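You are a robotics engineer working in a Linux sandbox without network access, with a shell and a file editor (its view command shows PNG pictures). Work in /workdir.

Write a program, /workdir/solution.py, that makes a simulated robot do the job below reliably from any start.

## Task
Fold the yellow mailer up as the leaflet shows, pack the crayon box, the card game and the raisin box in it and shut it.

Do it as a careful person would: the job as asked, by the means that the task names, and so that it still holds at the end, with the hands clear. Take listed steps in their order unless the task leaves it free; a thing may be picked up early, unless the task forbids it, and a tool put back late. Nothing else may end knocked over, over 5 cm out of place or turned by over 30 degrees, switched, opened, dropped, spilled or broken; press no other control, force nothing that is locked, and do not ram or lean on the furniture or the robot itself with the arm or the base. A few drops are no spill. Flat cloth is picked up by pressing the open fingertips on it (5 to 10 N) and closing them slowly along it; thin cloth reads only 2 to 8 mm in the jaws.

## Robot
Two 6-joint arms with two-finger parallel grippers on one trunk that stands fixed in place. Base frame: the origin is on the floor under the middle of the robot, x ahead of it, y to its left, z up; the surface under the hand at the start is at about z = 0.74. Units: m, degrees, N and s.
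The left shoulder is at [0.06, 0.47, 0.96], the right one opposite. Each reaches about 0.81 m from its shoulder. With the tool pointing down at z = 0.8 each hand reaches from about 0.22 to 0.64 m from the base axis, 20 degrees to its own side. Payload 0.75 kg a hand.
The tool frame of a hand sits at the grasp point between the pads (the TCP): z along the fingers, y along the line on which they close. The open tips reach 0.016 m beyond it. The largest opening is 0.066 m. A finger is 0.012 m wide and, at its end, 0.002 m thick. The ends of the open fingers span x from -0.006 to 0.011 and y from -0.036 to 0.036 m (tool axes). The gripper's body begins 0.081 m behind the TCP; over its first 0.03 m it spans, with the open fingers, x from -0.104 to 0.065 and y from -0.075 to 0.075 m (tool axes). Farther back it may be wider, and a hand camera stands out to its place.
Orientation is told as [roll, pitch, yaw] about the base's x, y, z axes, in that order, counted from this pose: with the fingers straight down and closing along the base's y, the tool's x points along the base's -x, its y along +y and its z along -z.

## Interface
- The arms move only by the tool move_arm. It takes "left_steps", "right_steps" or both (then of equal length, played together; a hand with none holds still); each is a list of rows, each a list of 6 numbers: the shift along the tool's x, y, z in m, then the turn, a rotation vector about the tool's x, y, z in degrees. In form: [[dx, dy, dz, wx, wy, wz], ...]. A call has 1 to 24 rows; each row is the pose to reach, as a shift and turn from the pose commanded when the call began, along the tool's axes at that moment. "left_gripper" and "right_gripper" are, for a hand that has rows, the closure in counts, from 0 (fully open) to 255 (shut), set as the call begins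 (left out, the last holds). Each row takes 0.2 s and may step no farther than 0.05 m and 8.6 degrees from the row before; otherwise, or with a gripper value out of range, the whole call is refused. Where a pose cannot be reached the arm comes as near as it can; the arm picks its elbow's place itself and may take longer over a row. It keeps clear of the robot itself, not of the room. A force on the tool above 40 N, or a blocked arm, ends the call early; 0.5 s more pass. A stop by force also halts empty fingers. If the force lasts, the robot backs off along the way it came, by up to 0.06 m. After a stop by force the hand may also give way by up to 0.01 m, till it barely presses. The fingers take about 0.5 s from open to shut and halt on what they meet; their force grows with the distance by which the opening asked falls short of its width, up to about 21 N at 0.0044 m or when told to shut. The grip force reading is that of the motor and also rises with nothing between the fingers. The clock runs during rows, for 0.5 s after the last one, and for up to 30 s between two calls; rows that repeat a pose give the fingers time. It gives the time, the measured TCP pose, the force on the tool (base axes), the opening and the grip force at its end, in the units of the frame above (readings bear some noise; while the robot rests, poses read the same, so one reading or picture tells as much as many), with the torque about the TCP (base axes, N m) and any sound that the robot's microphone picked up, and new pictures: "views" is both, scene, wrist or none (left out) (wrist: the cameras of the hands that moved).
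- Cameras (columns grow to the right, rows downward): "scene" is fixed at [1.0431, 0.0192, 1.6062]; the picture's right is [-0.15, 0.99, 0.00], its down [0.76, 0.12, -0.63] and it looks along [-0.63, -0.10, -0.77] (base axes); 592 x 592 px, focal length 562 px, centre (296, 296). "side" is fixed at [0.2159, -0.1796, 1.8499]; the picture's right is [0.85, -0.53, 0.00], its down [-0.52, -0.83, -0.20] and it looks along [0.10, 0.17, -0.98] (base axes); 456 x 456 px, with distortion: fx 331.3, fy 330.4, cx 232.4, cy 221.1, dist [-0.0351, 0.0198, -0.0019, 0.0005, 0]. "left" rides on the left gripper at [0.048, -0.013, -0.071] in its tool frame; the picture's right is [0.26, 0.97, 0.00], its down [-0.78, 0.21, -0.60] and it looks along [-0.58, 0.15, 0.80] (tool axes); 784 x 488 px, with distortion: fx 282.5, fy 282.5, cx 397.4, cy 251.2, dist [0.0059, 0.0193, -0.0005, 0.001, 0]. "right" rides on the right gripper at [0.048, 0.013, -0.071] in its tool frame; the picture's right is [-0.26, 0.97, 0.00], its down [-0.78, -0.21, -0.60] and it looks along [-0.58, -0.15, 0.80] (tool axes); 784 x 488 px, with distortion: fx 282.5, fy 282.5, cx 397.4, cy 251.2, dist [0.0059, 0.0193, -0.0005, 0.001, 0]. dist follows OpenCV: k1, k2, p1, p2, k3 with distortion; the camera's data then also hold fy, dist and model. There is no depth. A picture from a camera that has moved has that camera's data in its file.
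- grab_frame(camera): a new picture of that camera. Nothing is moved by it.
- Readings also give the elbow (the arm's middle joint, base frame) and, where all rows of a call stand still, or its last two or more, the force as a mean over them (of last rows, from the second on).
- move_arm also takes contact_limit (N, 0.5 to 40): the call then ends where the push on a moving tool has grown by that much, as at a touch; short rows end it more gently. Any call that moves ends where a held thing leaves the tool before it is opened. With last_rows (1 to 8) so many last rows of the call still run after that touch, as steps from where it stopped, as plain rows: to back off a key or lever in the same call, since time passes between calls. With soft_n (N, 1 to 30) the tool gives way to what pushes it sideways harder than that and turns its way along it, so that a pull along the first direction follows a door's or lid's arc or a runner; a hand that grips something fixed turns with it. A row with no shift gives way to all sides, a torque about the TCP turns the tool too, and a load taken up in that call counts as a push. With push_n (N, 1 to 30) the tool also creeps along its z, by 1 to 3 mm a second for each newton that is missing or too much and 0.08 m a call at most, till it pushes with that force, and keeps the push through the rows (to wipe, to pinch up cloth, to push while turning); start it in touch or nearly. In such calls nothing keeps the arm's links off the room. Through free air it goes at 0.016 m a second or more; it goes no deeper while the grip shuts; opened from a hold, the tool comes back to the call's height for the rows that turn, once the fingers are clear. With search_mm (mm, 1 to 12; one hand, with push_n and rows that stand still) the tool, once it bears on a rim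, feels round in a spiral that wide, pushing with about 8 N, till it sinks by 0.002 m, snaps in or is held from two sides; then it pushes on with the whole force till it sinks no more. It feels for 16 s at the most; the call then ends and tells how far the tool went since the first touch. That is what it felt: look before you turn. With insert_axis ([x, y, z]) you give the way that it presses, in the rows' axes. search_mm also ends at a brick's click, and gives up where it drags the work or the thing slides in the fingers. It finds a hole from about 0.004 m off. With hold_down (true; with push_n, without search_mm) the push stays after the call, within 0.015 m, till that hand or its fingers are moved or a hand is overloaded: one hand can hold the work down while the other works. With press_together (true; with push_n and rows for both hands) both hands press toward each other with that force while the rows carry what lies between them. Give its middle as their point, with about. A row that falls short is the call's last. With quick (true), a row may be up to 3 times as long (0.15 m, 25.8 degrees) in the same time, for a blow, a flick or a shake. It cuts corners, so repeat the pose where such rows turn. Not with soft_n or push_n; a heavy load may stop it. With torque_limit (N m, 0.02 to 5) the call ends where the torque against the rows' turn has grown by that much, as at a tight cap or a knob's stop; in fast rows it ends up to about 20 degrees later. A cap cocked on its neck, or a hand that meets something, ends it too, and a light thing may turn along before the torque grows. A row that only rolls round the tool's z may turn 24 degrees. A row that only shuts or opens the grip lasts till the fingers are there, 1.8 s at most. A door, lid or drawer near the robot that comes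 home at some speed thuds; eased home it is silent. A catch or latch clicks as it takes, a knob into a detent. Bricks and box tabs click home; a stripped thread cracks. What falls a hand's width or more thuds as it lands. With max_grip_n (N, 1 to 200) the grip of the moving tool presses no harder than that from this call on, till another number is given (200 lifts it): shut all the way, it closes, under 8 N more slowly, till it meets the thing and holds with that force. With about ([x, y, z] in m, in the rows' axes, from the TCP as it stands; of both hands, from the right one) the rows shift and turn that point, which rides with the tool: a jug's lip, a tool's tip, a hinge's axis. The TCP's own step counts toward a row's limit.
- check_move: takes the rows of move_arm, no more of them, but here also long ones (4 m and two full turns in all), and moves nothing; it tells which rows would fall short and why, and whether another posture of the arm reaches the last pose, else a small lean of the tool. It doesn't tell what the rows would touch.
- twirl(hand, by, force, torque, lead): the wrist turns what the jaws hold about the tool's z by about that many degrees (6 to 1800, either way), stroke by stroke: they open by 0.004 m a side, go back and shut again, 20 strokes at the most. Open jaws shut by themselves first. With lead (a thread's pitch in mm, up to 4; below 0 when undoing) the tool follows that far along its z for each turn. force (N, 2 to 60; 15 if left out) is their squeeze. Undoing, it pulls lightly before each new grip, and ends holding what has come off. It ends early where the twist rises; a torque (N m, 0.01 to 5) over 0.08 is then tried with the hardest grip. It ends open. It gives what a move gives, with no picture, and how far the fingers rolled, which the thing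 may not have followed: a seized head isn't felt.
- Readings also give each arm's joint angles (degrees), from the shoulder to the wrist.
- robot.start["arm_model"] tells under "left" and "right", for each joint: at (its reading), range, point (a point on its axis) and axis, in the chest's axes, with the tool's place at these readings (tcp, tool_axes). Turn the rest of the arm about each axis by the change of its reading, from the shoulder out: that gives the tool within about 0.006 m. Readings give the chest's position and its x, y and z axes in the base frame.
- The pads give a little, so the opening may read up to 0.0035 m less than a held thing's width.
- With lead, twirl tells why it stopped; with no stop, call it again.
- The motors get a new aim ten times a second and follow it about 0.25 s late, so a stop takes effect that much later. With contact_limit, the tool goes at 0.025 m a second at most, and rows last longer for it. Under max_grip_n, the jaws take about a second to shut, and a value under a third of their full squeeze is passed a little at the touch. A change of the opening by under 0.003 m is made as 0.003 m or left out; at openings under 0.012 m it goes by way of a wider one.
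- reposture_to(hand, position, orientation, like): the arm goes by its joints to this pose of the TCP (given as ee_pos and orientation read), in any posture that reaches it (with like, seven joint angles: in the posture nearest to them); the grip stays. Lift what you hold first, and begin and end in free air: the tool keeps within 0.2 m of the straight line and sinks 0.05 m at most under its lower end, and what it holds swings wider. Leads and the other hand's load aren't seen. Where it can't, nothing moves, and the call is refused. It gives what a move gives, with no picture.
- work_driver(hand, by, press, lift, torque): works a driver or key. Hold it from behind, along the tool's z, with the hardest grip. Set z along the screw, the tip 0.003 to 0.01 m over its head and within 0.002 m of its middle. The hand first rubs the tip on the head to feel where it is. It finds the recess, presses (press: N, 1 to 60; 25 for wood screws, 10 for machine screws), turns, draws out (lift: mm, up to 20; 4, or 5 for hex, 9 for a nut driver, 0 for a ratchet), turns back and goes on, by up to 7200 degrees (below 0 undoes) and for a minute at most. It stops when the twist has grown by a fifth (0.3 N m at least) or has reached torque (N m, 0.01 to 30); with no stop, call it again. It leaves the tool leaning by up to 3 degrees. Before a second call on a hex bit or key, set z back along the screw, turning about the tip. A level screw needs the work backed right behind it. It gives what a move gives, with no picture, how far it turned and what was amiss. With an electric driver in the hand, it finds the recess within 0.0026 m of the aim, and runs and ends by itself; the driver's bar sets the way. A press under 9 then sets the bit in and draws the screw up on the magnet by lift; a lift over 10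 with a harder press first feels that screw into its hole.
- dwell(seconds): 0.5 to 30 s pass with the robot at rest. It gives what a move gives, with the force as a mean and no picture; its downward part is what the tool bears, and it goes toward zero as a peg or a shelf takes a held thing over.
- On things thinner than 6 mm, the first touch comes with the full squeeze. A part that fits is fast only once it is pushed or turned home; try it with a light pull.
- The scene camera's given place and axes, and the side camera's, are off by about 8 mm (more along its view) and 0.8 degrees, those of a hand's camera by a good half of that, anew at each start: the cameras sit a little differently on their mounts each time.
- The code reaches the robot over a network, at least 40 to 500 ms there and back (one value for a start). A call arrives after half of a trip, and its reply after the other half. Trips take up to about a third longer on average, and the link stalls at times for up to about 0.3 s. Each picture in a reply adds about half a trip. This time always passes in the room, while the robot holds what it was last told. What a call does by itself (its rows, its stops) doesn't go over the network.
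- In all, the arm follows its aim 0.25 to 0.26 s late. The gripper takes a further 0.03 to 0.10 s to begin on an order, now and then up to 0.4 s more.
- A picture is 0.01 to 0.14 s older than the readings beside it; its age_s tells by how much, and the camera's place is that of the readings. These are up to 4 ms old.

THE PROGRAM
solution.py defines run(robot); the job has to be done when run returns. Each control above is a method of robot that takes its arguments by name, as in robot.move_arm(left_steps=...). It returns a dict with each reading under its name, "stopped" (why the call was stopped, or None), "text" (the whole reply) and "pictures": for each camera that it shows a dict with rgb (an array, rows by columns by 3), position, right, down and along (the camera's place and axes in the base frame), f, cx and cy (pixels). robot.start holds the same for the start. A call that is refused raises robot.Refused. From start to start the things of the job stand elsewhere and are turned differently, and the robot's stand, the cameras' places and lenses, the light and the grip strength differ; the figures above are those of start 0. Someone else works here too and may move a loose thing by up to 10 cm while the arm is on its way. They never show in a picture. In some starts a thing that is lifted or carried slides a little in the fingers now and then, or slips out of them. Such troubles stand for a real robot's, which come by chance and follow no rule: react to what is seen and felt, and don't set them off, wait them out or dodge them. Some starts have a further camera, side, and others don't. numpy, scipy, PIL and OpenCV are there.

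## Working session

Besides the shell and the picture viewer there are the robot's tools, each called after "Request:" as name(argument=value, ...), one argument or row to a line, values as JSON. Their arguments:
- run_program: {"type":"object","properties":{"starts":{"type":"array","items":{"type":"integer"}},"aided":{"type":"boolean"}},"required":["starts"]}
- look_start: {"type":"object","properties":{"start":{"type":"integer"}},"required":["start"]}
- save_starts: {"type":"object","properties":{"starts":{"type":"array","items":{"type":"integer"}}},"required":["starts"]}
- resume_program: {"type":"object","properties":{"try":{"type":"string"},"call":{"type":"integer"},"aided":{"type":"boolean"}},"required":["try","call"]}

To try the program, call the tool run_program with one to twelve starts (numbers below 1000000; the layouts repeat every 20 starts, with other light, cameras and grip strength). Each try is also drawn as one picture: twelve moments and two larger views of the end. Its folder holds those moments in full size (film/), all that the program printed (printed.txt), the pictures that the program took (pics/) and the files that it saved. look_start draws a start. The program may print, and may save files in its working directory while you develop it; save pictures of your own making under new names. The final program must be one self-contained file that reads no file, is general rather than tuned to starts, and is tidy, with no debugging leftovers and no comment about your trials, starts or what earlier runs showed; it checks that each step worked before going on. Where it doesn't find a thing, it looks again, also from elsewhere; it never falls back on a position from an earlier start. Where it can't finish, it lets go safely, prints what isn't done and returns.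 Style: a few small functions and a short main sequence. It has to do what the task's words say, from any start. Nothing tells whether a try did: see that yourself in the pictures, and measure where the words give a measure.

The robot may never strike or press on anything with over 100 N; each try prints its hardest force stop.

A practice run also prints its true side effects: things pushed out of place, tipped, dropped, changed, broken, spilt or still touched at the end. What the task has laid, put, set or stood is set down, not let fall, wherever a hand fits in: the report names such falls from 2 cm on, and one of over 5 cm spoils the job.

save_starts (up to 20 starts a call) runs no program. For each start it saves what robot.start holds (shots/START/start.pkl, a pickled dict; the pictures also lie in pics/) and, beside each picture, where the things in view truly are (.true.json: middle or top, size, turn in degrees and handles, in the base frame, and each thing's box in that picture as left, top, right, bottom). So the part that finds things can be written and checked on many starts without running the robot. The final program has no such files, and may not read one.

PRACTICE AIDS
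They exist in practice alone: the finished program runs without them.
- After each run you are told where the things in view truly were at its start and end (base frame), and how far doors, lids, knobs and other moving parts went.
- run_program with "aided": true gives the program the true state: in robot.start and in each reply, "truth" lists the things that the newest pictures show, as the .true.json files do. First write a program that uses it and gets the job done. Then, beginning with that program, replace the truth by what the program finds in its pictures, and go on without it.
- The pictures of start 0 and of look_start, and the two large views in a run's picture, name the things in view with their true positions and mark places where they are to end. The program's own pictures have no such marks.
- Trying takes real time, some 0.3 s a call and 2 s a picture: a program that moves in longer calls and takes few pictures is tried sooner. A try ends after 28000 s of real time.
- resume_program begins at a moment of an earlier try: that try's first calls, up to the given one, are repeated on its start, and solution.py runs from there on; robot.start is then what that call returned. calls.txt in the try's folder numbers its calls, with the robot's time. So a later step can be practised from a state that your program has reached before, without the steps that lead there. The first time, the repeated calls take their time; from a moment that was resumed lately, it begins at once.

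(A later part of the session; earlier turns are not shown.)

```bash
cd /workdir; ls -la . src dev runs | head -150
```

```text
.:
total 84
drwxr-xr-x  9 agent agent  4096 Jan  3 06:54 .
drwxr-xr-x 22 root  root   4096 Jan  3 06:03 ..
drwxr-xr-x  2 agent agent  4096 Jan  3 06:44 dev
drwxr-xr-x  2 agent agent  4096 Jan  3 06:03 pics
drwxr-xr-x 73 agent agent  4096 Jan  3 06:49 runs
drwxr-xr-x 22 agent agent  4096 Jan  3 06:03 shots
-rw-r--r--  1 agent agent 39421 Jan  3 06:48 solution.py
drwxr-xr-x  2 agent agent  4096 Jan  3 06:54 src
drwxr-xr-x  3 agent agent  4096 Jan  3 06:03 start0
drwxr-xr-x  2 agent agent  4096 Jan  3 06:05 v

dev:
total 4380
drwxr-xr-x 2 agent agent    4096 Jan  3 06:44 .
drwxr-xr-x 9 agent agent    4096 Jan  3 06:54 ..
-rw-r--r-- 1 agent agent 1063260 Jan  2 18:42 010_start2.seen
-rw-r--r-- 1 agent agent 1006480 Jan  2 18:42 010_start3.seen
-rw-r--r-- 1 agent agent    2014 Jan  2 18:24 an.py
-rw-r--r-- 1 agent agent 2096378 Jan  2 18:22 avg.npy
-rw-r--r-- 1 agent agent    6473 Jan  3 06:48 bot.py
-rw-r--r-- 1 agent agent    3802 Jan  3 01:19 chk.py
-rw-r--r-- 1 agent agent    3560 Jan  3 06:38 dbg.py
-rw-r--r-- 1 agent agent     215 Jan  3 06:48 e1.py
-rw-r--r-- 1 agent agent    1406 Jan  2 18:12 e2.py
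-rw-r--r-- 1 agent agent     425 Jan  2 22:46 e_roll.py
-rw-r--r-- 1 agent agent    1151 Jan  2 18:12 ex.py
-rw-r--r-- 1 agent agent    1264 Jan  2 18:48 find.py
-rw-r--r-- 1 agent agent  109916 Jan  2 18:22 fits.pkl
-rw-r--r-- 1 agent agent    5079 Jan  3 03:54 fold.py
-rw-r--r-- 1 agent agent    3854 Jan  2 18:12 kin.py
-rwxr-xr-x 1 agent agent      96 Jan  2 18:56 last
-rw-r--r-- 1 agent agent     109 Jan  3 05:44 lib.py
-rwxr-xr-x 1 agent agent     134 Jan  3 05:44 mk
-rwxr-xr-x 1 agent agent     544 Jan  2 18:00 mont
-rw-r--r-- 1 agent agent    1755 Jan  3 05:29 pack.py
-rw-r--r-- 1 agent agent    2551 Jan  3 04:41 roll.py
-rw-r--r-- 1 agent agent    3155 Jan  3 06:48 shut.py
-rw-r--r-- 1 agent agent    3358 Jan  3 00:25 steps.py
-rw-r--r-- 1 agent agent     246 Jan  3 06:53 t.py
-rw-r--r-- 1 agent agent    1481 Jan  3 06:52 t2.py
-rw-r--r-- 1 agent agent    1130 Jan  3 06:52 t3.py
-rw-r--r-- 1 agent agent     614 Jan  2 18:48 t4.py
-rw-r--r-- 1 agent agent     744 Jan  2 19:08 t5.py
-rw-r--r-- 1 agent agent   75641 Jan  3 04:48 truth.pkl
-rw-r--r-- 1 agent agent    8157 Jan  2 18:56 vis.py
-rw-r--r-- 1 agent agent     523 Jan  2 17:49 vis0.py

runs:
total 292
drwxr-xr-x 73 agent agent 4096 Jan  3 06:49 .
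drwxr-xr-x  9 agent agent 4096 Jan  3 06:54 ..
drwxr-xr-x  2 agent agent 4096 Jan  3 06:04 002_start0
drwxr-xr-x  2 agent agent 4096 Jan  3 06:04 003_start4
drwxr-xr-x  2 agent agent 4096 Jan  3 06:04 004_start5
drwxr-xr-x  2 agent agent 4096 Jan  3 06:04 005_start12
drwxr-xr-x  2 agent agent 4096 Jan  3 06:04 005_start8
drwxr-xr-x  2 agent agent 4096 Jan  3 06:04 006_start5
drwxr-xr-x  2 agent agent 4096 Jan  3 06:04 007_start5
drwxr-xr-x  2 agent agent 4096 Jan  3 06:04 008_start5
drwxr-xr-x  2 agent agent 4096 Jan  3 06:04 009_start12
drwxr-xr-x  2 agent agent 4096 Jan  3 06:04 010_start2
drwxr-xr-x  2 agent agent 4096 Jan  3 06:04 010_start3
drwxr-xr-x  2 agent agent 4096 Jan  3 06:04 011_start16
drwxr-xr-x  2 agent agent 4096 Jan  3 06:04 011_start3
drwxr-xr-x  2 agent agent 4096 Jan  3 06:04 012_start3
drwxr-xr-x  2 agent agent 4096 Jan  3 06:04 013_start16
drwxr-xr-x  2 agent agent 4096 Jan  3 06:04 014_start16
drwxr-xr-x  2 agent agent 4096 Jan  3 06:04 015_start16
drwxr-xr-x  2 agent agent 4096 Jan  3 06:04 016_start16
drwxr-xr-x  2 agent agent 4096 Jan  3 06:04 017_start16
drwxr-xr-x  2 agent agent 4096 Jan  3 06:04 018_start16
drwxr-xr-x  2 agent agent 4096 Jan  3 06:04 019_start16
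drwxr-xr-x  2 agent agent 4096 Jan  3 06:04 020_start16
drwxr-xr-x  2 agent agent 4096 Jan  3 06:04 021_start16
drwxr-xr-x  2 agent agent 4096 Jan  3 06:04 022_start16
drwxr-xr-x  2 agent agent 4096 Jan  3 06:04 023_start16
drwxr-xr-x  2 agent agent 4096 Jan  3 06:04 024_start16
drwxr-xr-x  2 agent agent 4096 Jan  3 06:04 025_start16
drwxr-xr-x  2 agent agent 4096 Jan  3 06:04 026_start16
drwxr-xr-x  2 agent agent 4096 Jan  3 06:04 027_start16
drwxr-xr-x  2 agent agent 4096 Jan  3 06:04 028_start16
drwxr-xr-x  2 agent agent 4096 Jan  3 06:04 029_start16
drwxr-xr-x  2 agent agent 4096 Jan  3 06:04 030_start16
drwxr-xr-x  2 agent agent 4096 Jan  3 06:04 031_start16
drwxr-xr-x  2 agent agent 4096 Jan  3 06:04 032_start16
drwxr-xr-x  2 agent agent 4096 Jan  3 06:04 033_start16
drwxr-xr-x  2 agent agent 4096 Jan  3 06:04 034_start16
drwxr-xr-x  2 agent agent 4096 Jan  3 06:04 035_start16
drwxr-xr-x  2 agent agent 4096 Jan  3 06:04 036_start16
drwxr-xr-x  2 agent agent 4096 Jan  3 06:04 037_start16
drwxr-xr-x  2 agent agent 4096 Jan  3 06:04 038_start16
drwxr-xr-x  2 agent agent 4096 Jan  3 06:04 039_start16
drwxr-xr-x  2 agent agent 4096 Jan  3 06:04 040_start16
drwxr-xr-x  2 agent agent 4096 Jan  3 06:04 041_start16
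drwxr-xr-x  2 agent agent 4096 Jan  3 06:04 042_start16
drwxr-xr-x  2 agent agent 4096 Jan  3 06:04 043_start16
drwxr-xr-x  2 agent agent 4096 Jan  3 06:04 044_start16
drwxr-xr-x  2 agent agent 4096 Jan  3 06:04 045_start16
drwxr-xr-x  2 agent agent 4096 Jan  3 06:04 046_start16
drwxr-xr-x  2 agent agent 4096 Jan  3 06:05 047_start16
drwxr-xr-x  2 agent agent 4096 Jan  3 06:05 048_start16
drwxr-xr-x  2 agent agent 4096 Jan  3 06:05 049_start16
drwxr-xr-x  2 agent agent 4096 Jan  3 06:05 050_start16
drwxr-xr-x  2 agent agent 4096 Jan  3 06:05 051_start16
drwxr-xr-x  2 agent agent 4096 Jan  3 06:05 052_start16
drwxr-xr-x  2 agent agent 4096 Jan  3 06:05 053_start16
drwxr-xr-x  2 agent agent 4096 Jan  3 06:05 054_start16
drwxr-xr-x  2 agent agent 4096 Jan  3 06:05 055_start16
drwxr-xr-x  2 agent agent 4096 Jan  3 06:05 056_start16
drwxr-xr-x  2 agent agent 4096 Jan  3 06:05 057_start16
drwxr-xr-x  2 agent agent 4096 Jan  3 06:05 058_start16
drwxr-xr-x  2 agent agent 4096 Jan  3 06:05 059_start16
drwxr-xr-x  2 agent agent 4096 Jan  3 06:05 060_start16
drwxr-xr-x  2 agent agent 4096 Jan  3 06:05 061_start16
drwxr-xr-x  2 agent agent 4096 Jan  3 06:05 062_start16
drwxr-xr-x  2 agent agent 4096 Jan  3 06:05 063_start16
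drwxr-xr-x  4 agent agent 4096 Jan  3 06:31 064_start16
drwxr-xr-x  4 agent agent 4096 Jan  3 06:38 065_start16
drwxr-xr-x  4 agent agent 4096 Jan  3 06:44 066_start16
drwxr-xr-x  4 agent agent 4096 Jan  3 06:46 067_start16
drwxr-xr-x  4 agent agent 4096 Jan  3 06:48 068_start16
drwxr-xr-x  4 agent agent 4096 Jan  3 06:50 069_start16

src:
total 52
drwxr-xr-x 2 agent agent  4096 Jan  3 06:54 .
drwxr-xr-x 9 agent agent  4096 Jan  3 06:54 ..
-rw-r--r-- 1 agent agent 13152 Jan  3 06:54 p1_arm.py
-rw-r--r-- 1 agent agent  4177 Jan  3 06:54 p2_model.py
-rw-r--r-- 1 agent agent 13597 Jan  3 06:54 p3_vision.py
-rw-r--r-- 1 agent agent   856 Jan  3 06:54 t_items.py
```

```bash
cd /workdir/src; cat p1_arm.py p2_model.py
```

```text
"""Folds the yellow mailer, packs the three cartons in it and shuts it.

Places on the mailer are told in mm in the frame of its base: u to the right, v toward the lid,
z up from the table. Moves are told for the right hand and are mirrored for the left one.
"""
from collections import namedtuple
from itertools import product

import cv2
import numpy as np
from scipy.ndimage import map_coordinates
from scipy.optimize import least_squares
from scipy.spatial.transform import Rotation

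HANDS = ('left', 'right')
SIDE = {'left': 1.0, 'right': -1.0}
OTHER = {'left': 'right', 'right': 'left'}


class Mishap(Exception):
    """A move went wrong; the step can be tried again."""


class Failure(Exception):
    """The job cannot go on."""


# ---------------------------------------------------------------- geometry

DOWN = np.diag([-1.0, 1.0, -1.0])
ACROSS = np.array([[0, 1, 0], [1, 0, 0], [0, 0, -1.0]])


def unit(angle):
    return np.array([np.cos(np.radians(angle)), np.sin(np.radians(angle))])


def wrap(angle, period=360):
    return (angle + period / 2) % period - period / 2


def rot(axis, angle):
    c, s = unit(angle)
    return np.array({'x': [[1, 0, 0], [0, c, -s], [0, s, c]],
                     'y': [[c, 0, s], [0, 1, 0], [-s, 0, c]],
                     'z': [[c, -s, 0], [s, c, 0], [0, 0, 1]]}[axis])


def to_rotvec(R):
    return Rotation.from_matrix(R).as_rotvec(degrees=True)


def from_rotvec(w):
    return Rotation.from_rotvec(w, degrees=True).as_matrix()


def pose(p, R=np.eye(3)):
    T = np.eye(4)
    T[:3, :3], T[:3, 3] = R, p
    return T


def inv(T):
    return pose(-T[:3, :3].T @ T[:3, 3], T[:3, :3].T)


def apply(T, points):
    return np.asarray(points, float) @ T[:3, :3].T + T[:3, 3]


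def raised(T, dz):
    return pose([0, 0, dz]) @ T


def between(A, B, t):
    D = inv(A) @ B
    return A @ pose(t * D[:3, 3], from_rotvec(t * to_rotvec(D[:3, :3])))


def steps_needed(A, B, step, turn):
    D = inv(A) @ B
    size = max(np.linalg.norm(D[:3, 3]) / step, np.linalg.norm(to_rotvec(D[:3, :3])) / turn)
    return max(1, int(np.ceil(size - 1e-6)))


def aim(heading, lean, roll):
    """A tool leaning so that its tip leads toward heading; at roll 0 its camera is underneath."""
    return rot('z', heading) @ rot('y', -lean) @ DOWN @ rot('z', roll)


# ---------------------------------------------------------------- the arms

FINGERTIP = np.array([0.004, 0, 0.016])
WRIST_TO_TCP = 0.1997
TOOL = np.array([[0, 0, 1.0], [0, 1, 0], [-1, 0, 0]])
LIMITS = np.array([[-175, -104, 2, -175, -105, -175], [175, 70, 178, 175, 126, 175]])
PLAY = np.array([0.12, 0.83, 0.45, 0.33, 0.28, 0.35])  # degrees lost to friction
SAG = np.array([0, 0.24, -0.22, 1.3, 0.6, 9.0])  # degrees per N m of the arm's weight
STIFFNESS = np.array([50, 265, 227, 10, 37, 10.0])  # N m per radian


def shoulder(hand):
    return np.array([0.06, 0.47 * SIDE[hand], 0.96])


def chain(hand, q):
    """The tool's pose at these joint angles, a point on each joint's axis, and the axes."""
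    waist = rot('z', q[0])
    upper = waist @ rot('y', q[1])
    fore = upper @ rot('y', q[2] - 90)
    rolled = fore @ rot('x', q[3])
    bent = rolled @ rot('y', q[4])
    base = shoulder(hand)
    elbow = base + upper @ [0.06, 0, 0.3]
    wrist = elbow + fore @ [0.3, 0, 0]
    tool = pose(wrist + bent[:, 0] * WRIST_TO_TCP, bent @ rot('x', q[5]) @ TOOL)
    axes = [waist[:, 2], waist[:, 1], waist[:, 1], fore[:, 0], rolled[:, 1], bent[:, 0]]
    return tool, np.array([base, base, elbow, wrist, wrist, wrist]), np.array(axes)


def fk(hand, q):
    return chain(hand, q)[0]


def ik(hand, T, near=None):
    """Joint angles for a tool pose, with the wrist posture nearest to near; None if too far."""
    d = T[:3, 3] - T[:3, 2] * WRIST_TO_TCP - shoulder(hand)
    far, upper, fore = np.linalg.norm(d), np.hypot(0.06, 0.3), 0.3
    if far > upper + fore - 1e-4:
        return None
    lift = np.arccos(d[2] / far) - np.arccos((upper**2 + far**2 - fore**2) / (2 * upper * far))
    bend = np.arccos((far**2 - upper**2 - fore**2) / (2 * upper * fore))
    crook = np.arctan2(0.06, 0.3)
    arm = np.degrees([np.arctan2(d[1], d[0]), lift - crook, bend + crook])
    M = (rot('z', arm[0]) @ rot('y', arm[1] + arm[2] - 90)).T @ T[:3, :3] @ TOOL.T
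    wrist = np.degrees([np.arctan2(M[1, 0], -M[2, 0]), np.arccos(np.clip(M[0, 0], -1, 1)),
                        np.arctan2(M[0, 1], M[0, 2])])
    if near is not None:
        changes = [wrap(w - near[3:]) for w in (wrist, wrist * [1, -1, 1] + [180, 0, 180])]
        wrist = near[3:] + min(changes, key=lambda change: np.abs(change).sum())
    return np.r_[arm, wrist]


def within_limits(q, margin):
    return q is not None and np.all((q > LIMITS[0] + margin) & (q < LIMITS[1] - margin))


def deflection(hand, q, force):
    """How far the joints sag under the arm's weight, and how far they give to push with force."""
    tool, points, axes = chain(hand, q)
    body = points[3] + tool[:3, 2] * 0.08
    weights = [(points[1:3].mean(0), 7.8, 2), (points[2:4].mean(0), 5.9, 4), (body, 8.8, 6),
               (body - tool[:3, 0] * 0.06, 1.5, 6)]

    def torque(at, load):
        return (np.cross(at - points, load) * axes).sum(1)

    sag = SAG * sum(torque(at, [0, 0, -w]) * (np.arange(6) < joints) for at, w, joints in weights)
    return sag, np.degrees(torque(apply(tool, [0, 0, 0.016]), force) / STIFFNESS)


class Arm:
    """What is known of one soft arm: its command, and how its joints miss what they are told."""

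    def __init__(self, hand):
        self.hand = hand
        self.command = self.target = None
        self.offset = np.zeros(6)  # true minus read joint angles
        self.bias = np.array([0, -0.75, 0.5, -0.2 * SIDE[hand], 0.55, 0.2 * SIDE[hand]])
        self.direction = np.zeros(6)
        self.push = np.zeros(3)

    def true_pose(self, q):
        return fk(self.hand, q + self.offset)

    def solve(self, T, near=None):
        q = ik(self.hand, T, None if near is None else near + self.offset)
        if q is None or not within_limits(q - self.offset, 2):
            raise Mishap(f'the {self.hand} hand cannot reach its place')
        return q - self.offset

    def leg(self, q, T, count, by_joints):
        """Joint angles on the way from q to the pose T."""
        parts, start, path = np.arange(1, count + 1) / count, self.true_pose(q), [q]
        if by_joints:
            return list(q + (self.solve(T) - q) * parts[:, None])
        for t in parts:
            path.append(self.solve(between(start, T, t), path[-1]))
        if np.abs(np.diff(path, axis=0)).max() > 60:
            raise Mishap(f'the {self.hand} wrist would flip over')
        return path[1:]

    def commands(self, path, push):
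        """The commands that make the arm follow a path and push with this force."""
        direction, out = self.direction, []
        for i, (before, q) in enumerate(zip(path, path[1:])):
            sag, give = deflection(self.hand, q, push if i else (push + self.push) / 2)
            drive = q - before + np.where(np.abs(q - before) < 0.02, give, 0)
            direction = np.clip(direction + drive / 0.08, -1, 1)
            out.append(fk(self.hand, q - self.bias - sag + PLAY * direction + give))
        self.direction, self.push, self.target = direction, push, path[-1]
        return out


class Arms:
    """Moves both arms to true poses."""

    def __init__(self, robot):
        self.robot, self.reading, self.clicks = robot, dict(robot.start), 0
        self.arm = {hand: Arm(hand) for hand in HANDS}
        self.forget_commands()

    def call(self, name, **arguments):
        try:
            reply = getattr(self.robot, name)(**arguments)
        except self.robot.Refused as refusal:
            self.forget_commands()
            raise Mishap(f'{name} was refused: {refusal}') from refusal
        self.reading.update(reply)
        self.clicks += str(reply.get('heard')).count('click')
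        return reply

    def wait(self, seconds):
        if seconds:
            self.call('dwell', seconds=seconds)

    def read_pose(self, hand):
        turn = Rotation.from_euler('xyz', self.reading[f'{hand}_orientation'], degrees=True)
        return pose(self.reading[f'{hand}_ee_pos'], turn.as_matrix() @ DOWN)

    def joints(self, hand):
        s = -SIDE[hand]
        coarse = np.delete(self.reading[f'{hand}_joint angles'], 2) * [s, 1, 1, s, 1, s]
        fine = ik(hand, self.read_pose(hand), coarse)
        return coarse if fine is None or np.abs(fine - coarse).max() > 1.5 else fine

    def at(self, hand):
        return self.arm[hand].true_pose(self.joints(hand))

    def goal(self, hand):
        return self.arm[hand].true_pose(self.arm[hand].target)

    def opening(self, hand):
        return self.reading[f'{hand}_width'] * 1e3

    def forget_commands(self):
        """After a stop the robot's commands are only about known."""
        self.unsure = set(HANDS)
        for hand, arm in self.arm.items():
            arm.command, arm.target, arm.push = self.read_pose(hand), self.joints(hand), np.zeros(3)

    def renew_command(self, hand):
        """In free air, gives an arm an absolute command, so that it is known exactly again."""
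        T = self.arm[hand].command
        angles = Rotation.from_matrix(T[:3, :3] @ DOWN).as_euler('xyz', degrees=True)
        self.call('reposture_to', hand=hand, position=T[:3, 3].tolist(),
                  orientation=angles.tolist(), like=list(self.reading[f'{hand}_joint angles']))
        self.unsure.discard(hand)

    def plan(self, ways, step, turn, by_joints):
        """Joint paths of equal length through each hand's poses."""
        ways = {hand: way if isinstance(way, list) else [way] for hand, way in ways.items()}
        paths = {hand: [self.arm[hand].target] for hand in ways}
        for i in range(max(map(len, ways.values()))):
            legs = [(self.arm[hand], paths[hand], way[min(i, len(way) - 1)])
                    for hand, way in ways.items()]
            counts = [steps_needed(arm.true_pose(path[-1]), T, step, turn) for arm, path, T in legs]
            if by_joints:
                counts += [int(np.abs(arm.solve(T) - path[-1]).max() / turn) + 1
                           for arm, path, T in legs]
            for arm, path, T in legs:
                path += arm.leg(path[-1], T, max(counts), by_joints)
        return paths

    def play(self, commands, grip, views, options):
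        """Sends commanded poses as rows, in as many calls as that takes."""
        rows = [{hand: self.arm[hand].command for hand in commands}]
        for poses in zip(*commands.values()):
            last, to = rows[-1], dict(zip(commands, poses))
            count = max(steps_needed(last[hand], to[hand], 0.049, 8.5) for hand in to)
            rows += [{hand: between(last[hand], to[hand], (i + 1) / count) for hand in to}
                     for i in range(count)]
        for first in range(1, len(rows), 24):
            arguments = dict(options)
            for hand in commands:
                shifts = [inv(rows[first - 1][hand]) @ row[hand] for row in rows[first:first + 24]]
                arguments[f'{hand}_steps'] = [np.r_[D[:3, 3], to_rotvec(D[:3, :3])].tolist()
                                              for D in shifts]
                self.arm[hand].command = rows[first + len(shifts) - 1][hand]
                if first == 1 and hand in grip:
                    arguments[f'{hand}_gripper'] = max(0, round(255 * (1 - grip[hand] / 66)))
            if views and first + 24 >= len(rows):
                arguments['views'] = views
            reply = self.call('move_arm', **arguments)
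            if reply['stopped'] or 'short' in reply['text']:
                self.forget_commands()
                raise Mishap(reply['stopped'] or 'a move fell short')
        return reply

    def move(self, ways, grip=None, push=None, step=30, turn=5.5, rest=1, by_joints=False,
             free=False, views=None, **options):
        """Takes hands through poses, step mm and turn degrees a row, and stays for rest rows.

        grip is the opening in mm and push the force on the work. Moves through free air
        teach the arms' bias.
        """
        paths = self.plan(ways, step / 1e3, turn, by_joints)
        commands = {hand: self.arm[hand].commands(path + path[-1:] * rest,
                                                  np.array((push or {}).get(hand, (0, 0, 0.0))))
                    for hand, path in paths.items()}
        reply = self.play(commands, grip or {}, views, options)
        for hand in paths if free else ():
            arm = self.arm[hand]
            miss = np.clip(self.joints(hand) - arm.target, -1, 1)
            arm.bias = arm.bias + 0.6 * miss * (np.abs(arm.direction) > 0.99)
        return reply

    def fly(self, ways, **options):
        for hand in sorted(self.unsure & set(ways)):
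            self.renew_command(hand)
        return self.move(ways, by_joints=True, free=True, step=45, turn=8, **options)

    def jaws(self, hand, opening, rest=2, **options):
        self.play({hand: [self.arm[hand].command] * (1 + rest)}, {hand: opening}, None, options)


# ---------------------------------------------------------------- the mailer's shape

TABLE = 0.74
HALF_CARD = 0.0015
Panel = namedtuple('Panel', 'parent hinge outward outline')


def both_halves(half):
    return half + [(-u, v) for u, v in half[::-1]]


def blank_panels():
    """The panels of the flat blank; each has the name of the crease that it turns on."""
    panels = {
        'base': Panel(None, (0, 0), (0, 1), both_halves([(98.3, -56.5), (98.3, 56.5)])),
        'front': Panel('base', (0, -56.5), (0, -1), both_halves(
            [(4, -111.5), (9, -115), (11, -121), (94.8, -121), (94.8, -56.5)])),
        'back': Panel('base', (0, 56.5), (0, 1), both_halves([(94.8, 56.5), (94.8, 121.7)])),
        'lid': Panel('back', (0, 121.7), (0, 1), both_halves([(88, 121.7), (88, 231)])),
        'tuck': Panel('lid', (0, 231), (0, 1), both_halves(
            [(82, 231), (82, 266), (80.5, 275), (76, 283.5), (68, 288), (60, 289.4)]))}
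    ear = [(94.8, 59), (143, 59), (147, 63), (147, 103), (122, 117.5), (94.8, 119)]
    wing = [(87, 125), (96.5, 126.2), (109.5, 132), (123, 144), (142.5, 170), (142.5, 204.2),
            (87, 224.3)]
    for hand in HANDS:
        s = -SIDE[hand]
        for name, parent, outline in (
                ('front_ear', 'front', [(u, -v) for u, v in ear]),
                ('back_ear', 'back', ear),
                ('wing', 'lid', wing),
                ('outer', 'base', [(98.3, -57.5), (163.4, -57.5), (163.4, 57.5), (98.3, 57.5)]),
                ('top', f'{hand} outer', [(163.4, -53.5), (170, -53.5), (170, 53.5), (163.4, 53.5)]),
                ('inner', f'{hand} top', [(170, -53.5), (232.8, -50.5), (232.8, 50.5), (170, 53.5)])):
            panels[f'{hand} {name}'] = Panel(parent, (s * outline[0][0], 0), (s, 0),
                                             [(s * u, v) for u, v in outline])
    return panels


PANELS = blank_panels()
CREASES = list(PANELS)[1:]
CORNERS = {name: np.pad(panel.outline, ((0, 0), (0, 1))) / 1e3 for name, panel in PANELS.items()}


def crease_of(hand, name):
    return name if name in PANELS else f'{hand} {name}'


def rides_on(panel, crease):
    return panel is not None and (panel == crease or rides_on(PANELS[panel].parent, crease))


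def blank_maps():
    """Points along the outlines (panel, place, outward way), and which panel covers each mm."""
    rows, cover = [], np.full((600, 600), -1, 'i2')
    for i, corners in enumerate(CORNERS.values()):
        outline = np.round(corners[:, :2] * 1e3 + 300).astype('i4')
        cv2.fillPoly(cover, [outline], i)
        up = [0, 0, np.sign(cv2.contourArea(outline, True))]
        for start, side in zip(corners, np.roll(corners, -1, 0) - corners):
            length = np.linalg.norm(side)
            rows += [np.r_[i, start + side * s / length, np.cross(side, up) / length]
                     for s in np.arange(0.003, length - 0.002, 0.004)]
    rows = np.array(rows)
    return rows[:, 0].astype(int), rows[:, 1:4], rows[:, 4:], cover


EDGE_PANEL, EDGE_POINT, EDGE_OUTWARD, COVER = blank_maps()
CARRIES = {crease: np.array([rides_on(panel, crease) for panel in PANELS]) for crease in CREASES}


def panel_at(points):
    """The number of the panel at these places (m) of the flat blank, or -1."""
    index = np.clip(np.round(points[..., :2] * 1e3 + 300), 0, 599).astype(int)
    return COVER[index[..., 1], index[..., 0]]


def flat_blank(x, y, yaw):
    """A state of the mailer: where its base lies, and the angle of each crease."""
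    return dict(dict.fromkeys(CREASES, 0.0), x=x, y=y, z=TABLE + HALF_CARD, yaw=yaw)


def panel_frames(box):
    """The pose of each panel's middle plane, and each crease's axis with a point on it."""
    frames, hinges = {'base': pose([box['x'], box['y'], box['z']], rot('z', box['yaw']))}, {}
    for name in CREASES:
        parent, hinge, outward, _ = PANELS[name]
        axis, point = np.array([outward[1], -outward[0], 0.0]), np.r_[hinge, 0] / 1e3
        turn = from_rotvec(axis * box[name])
        frames[name] = frames[parent] @ pose(point - turn @ point, turn)
        hinges[name] = frames[parent][:3, :3] @ axis, apply(frames[parent], point)
    return frames, hinges
```

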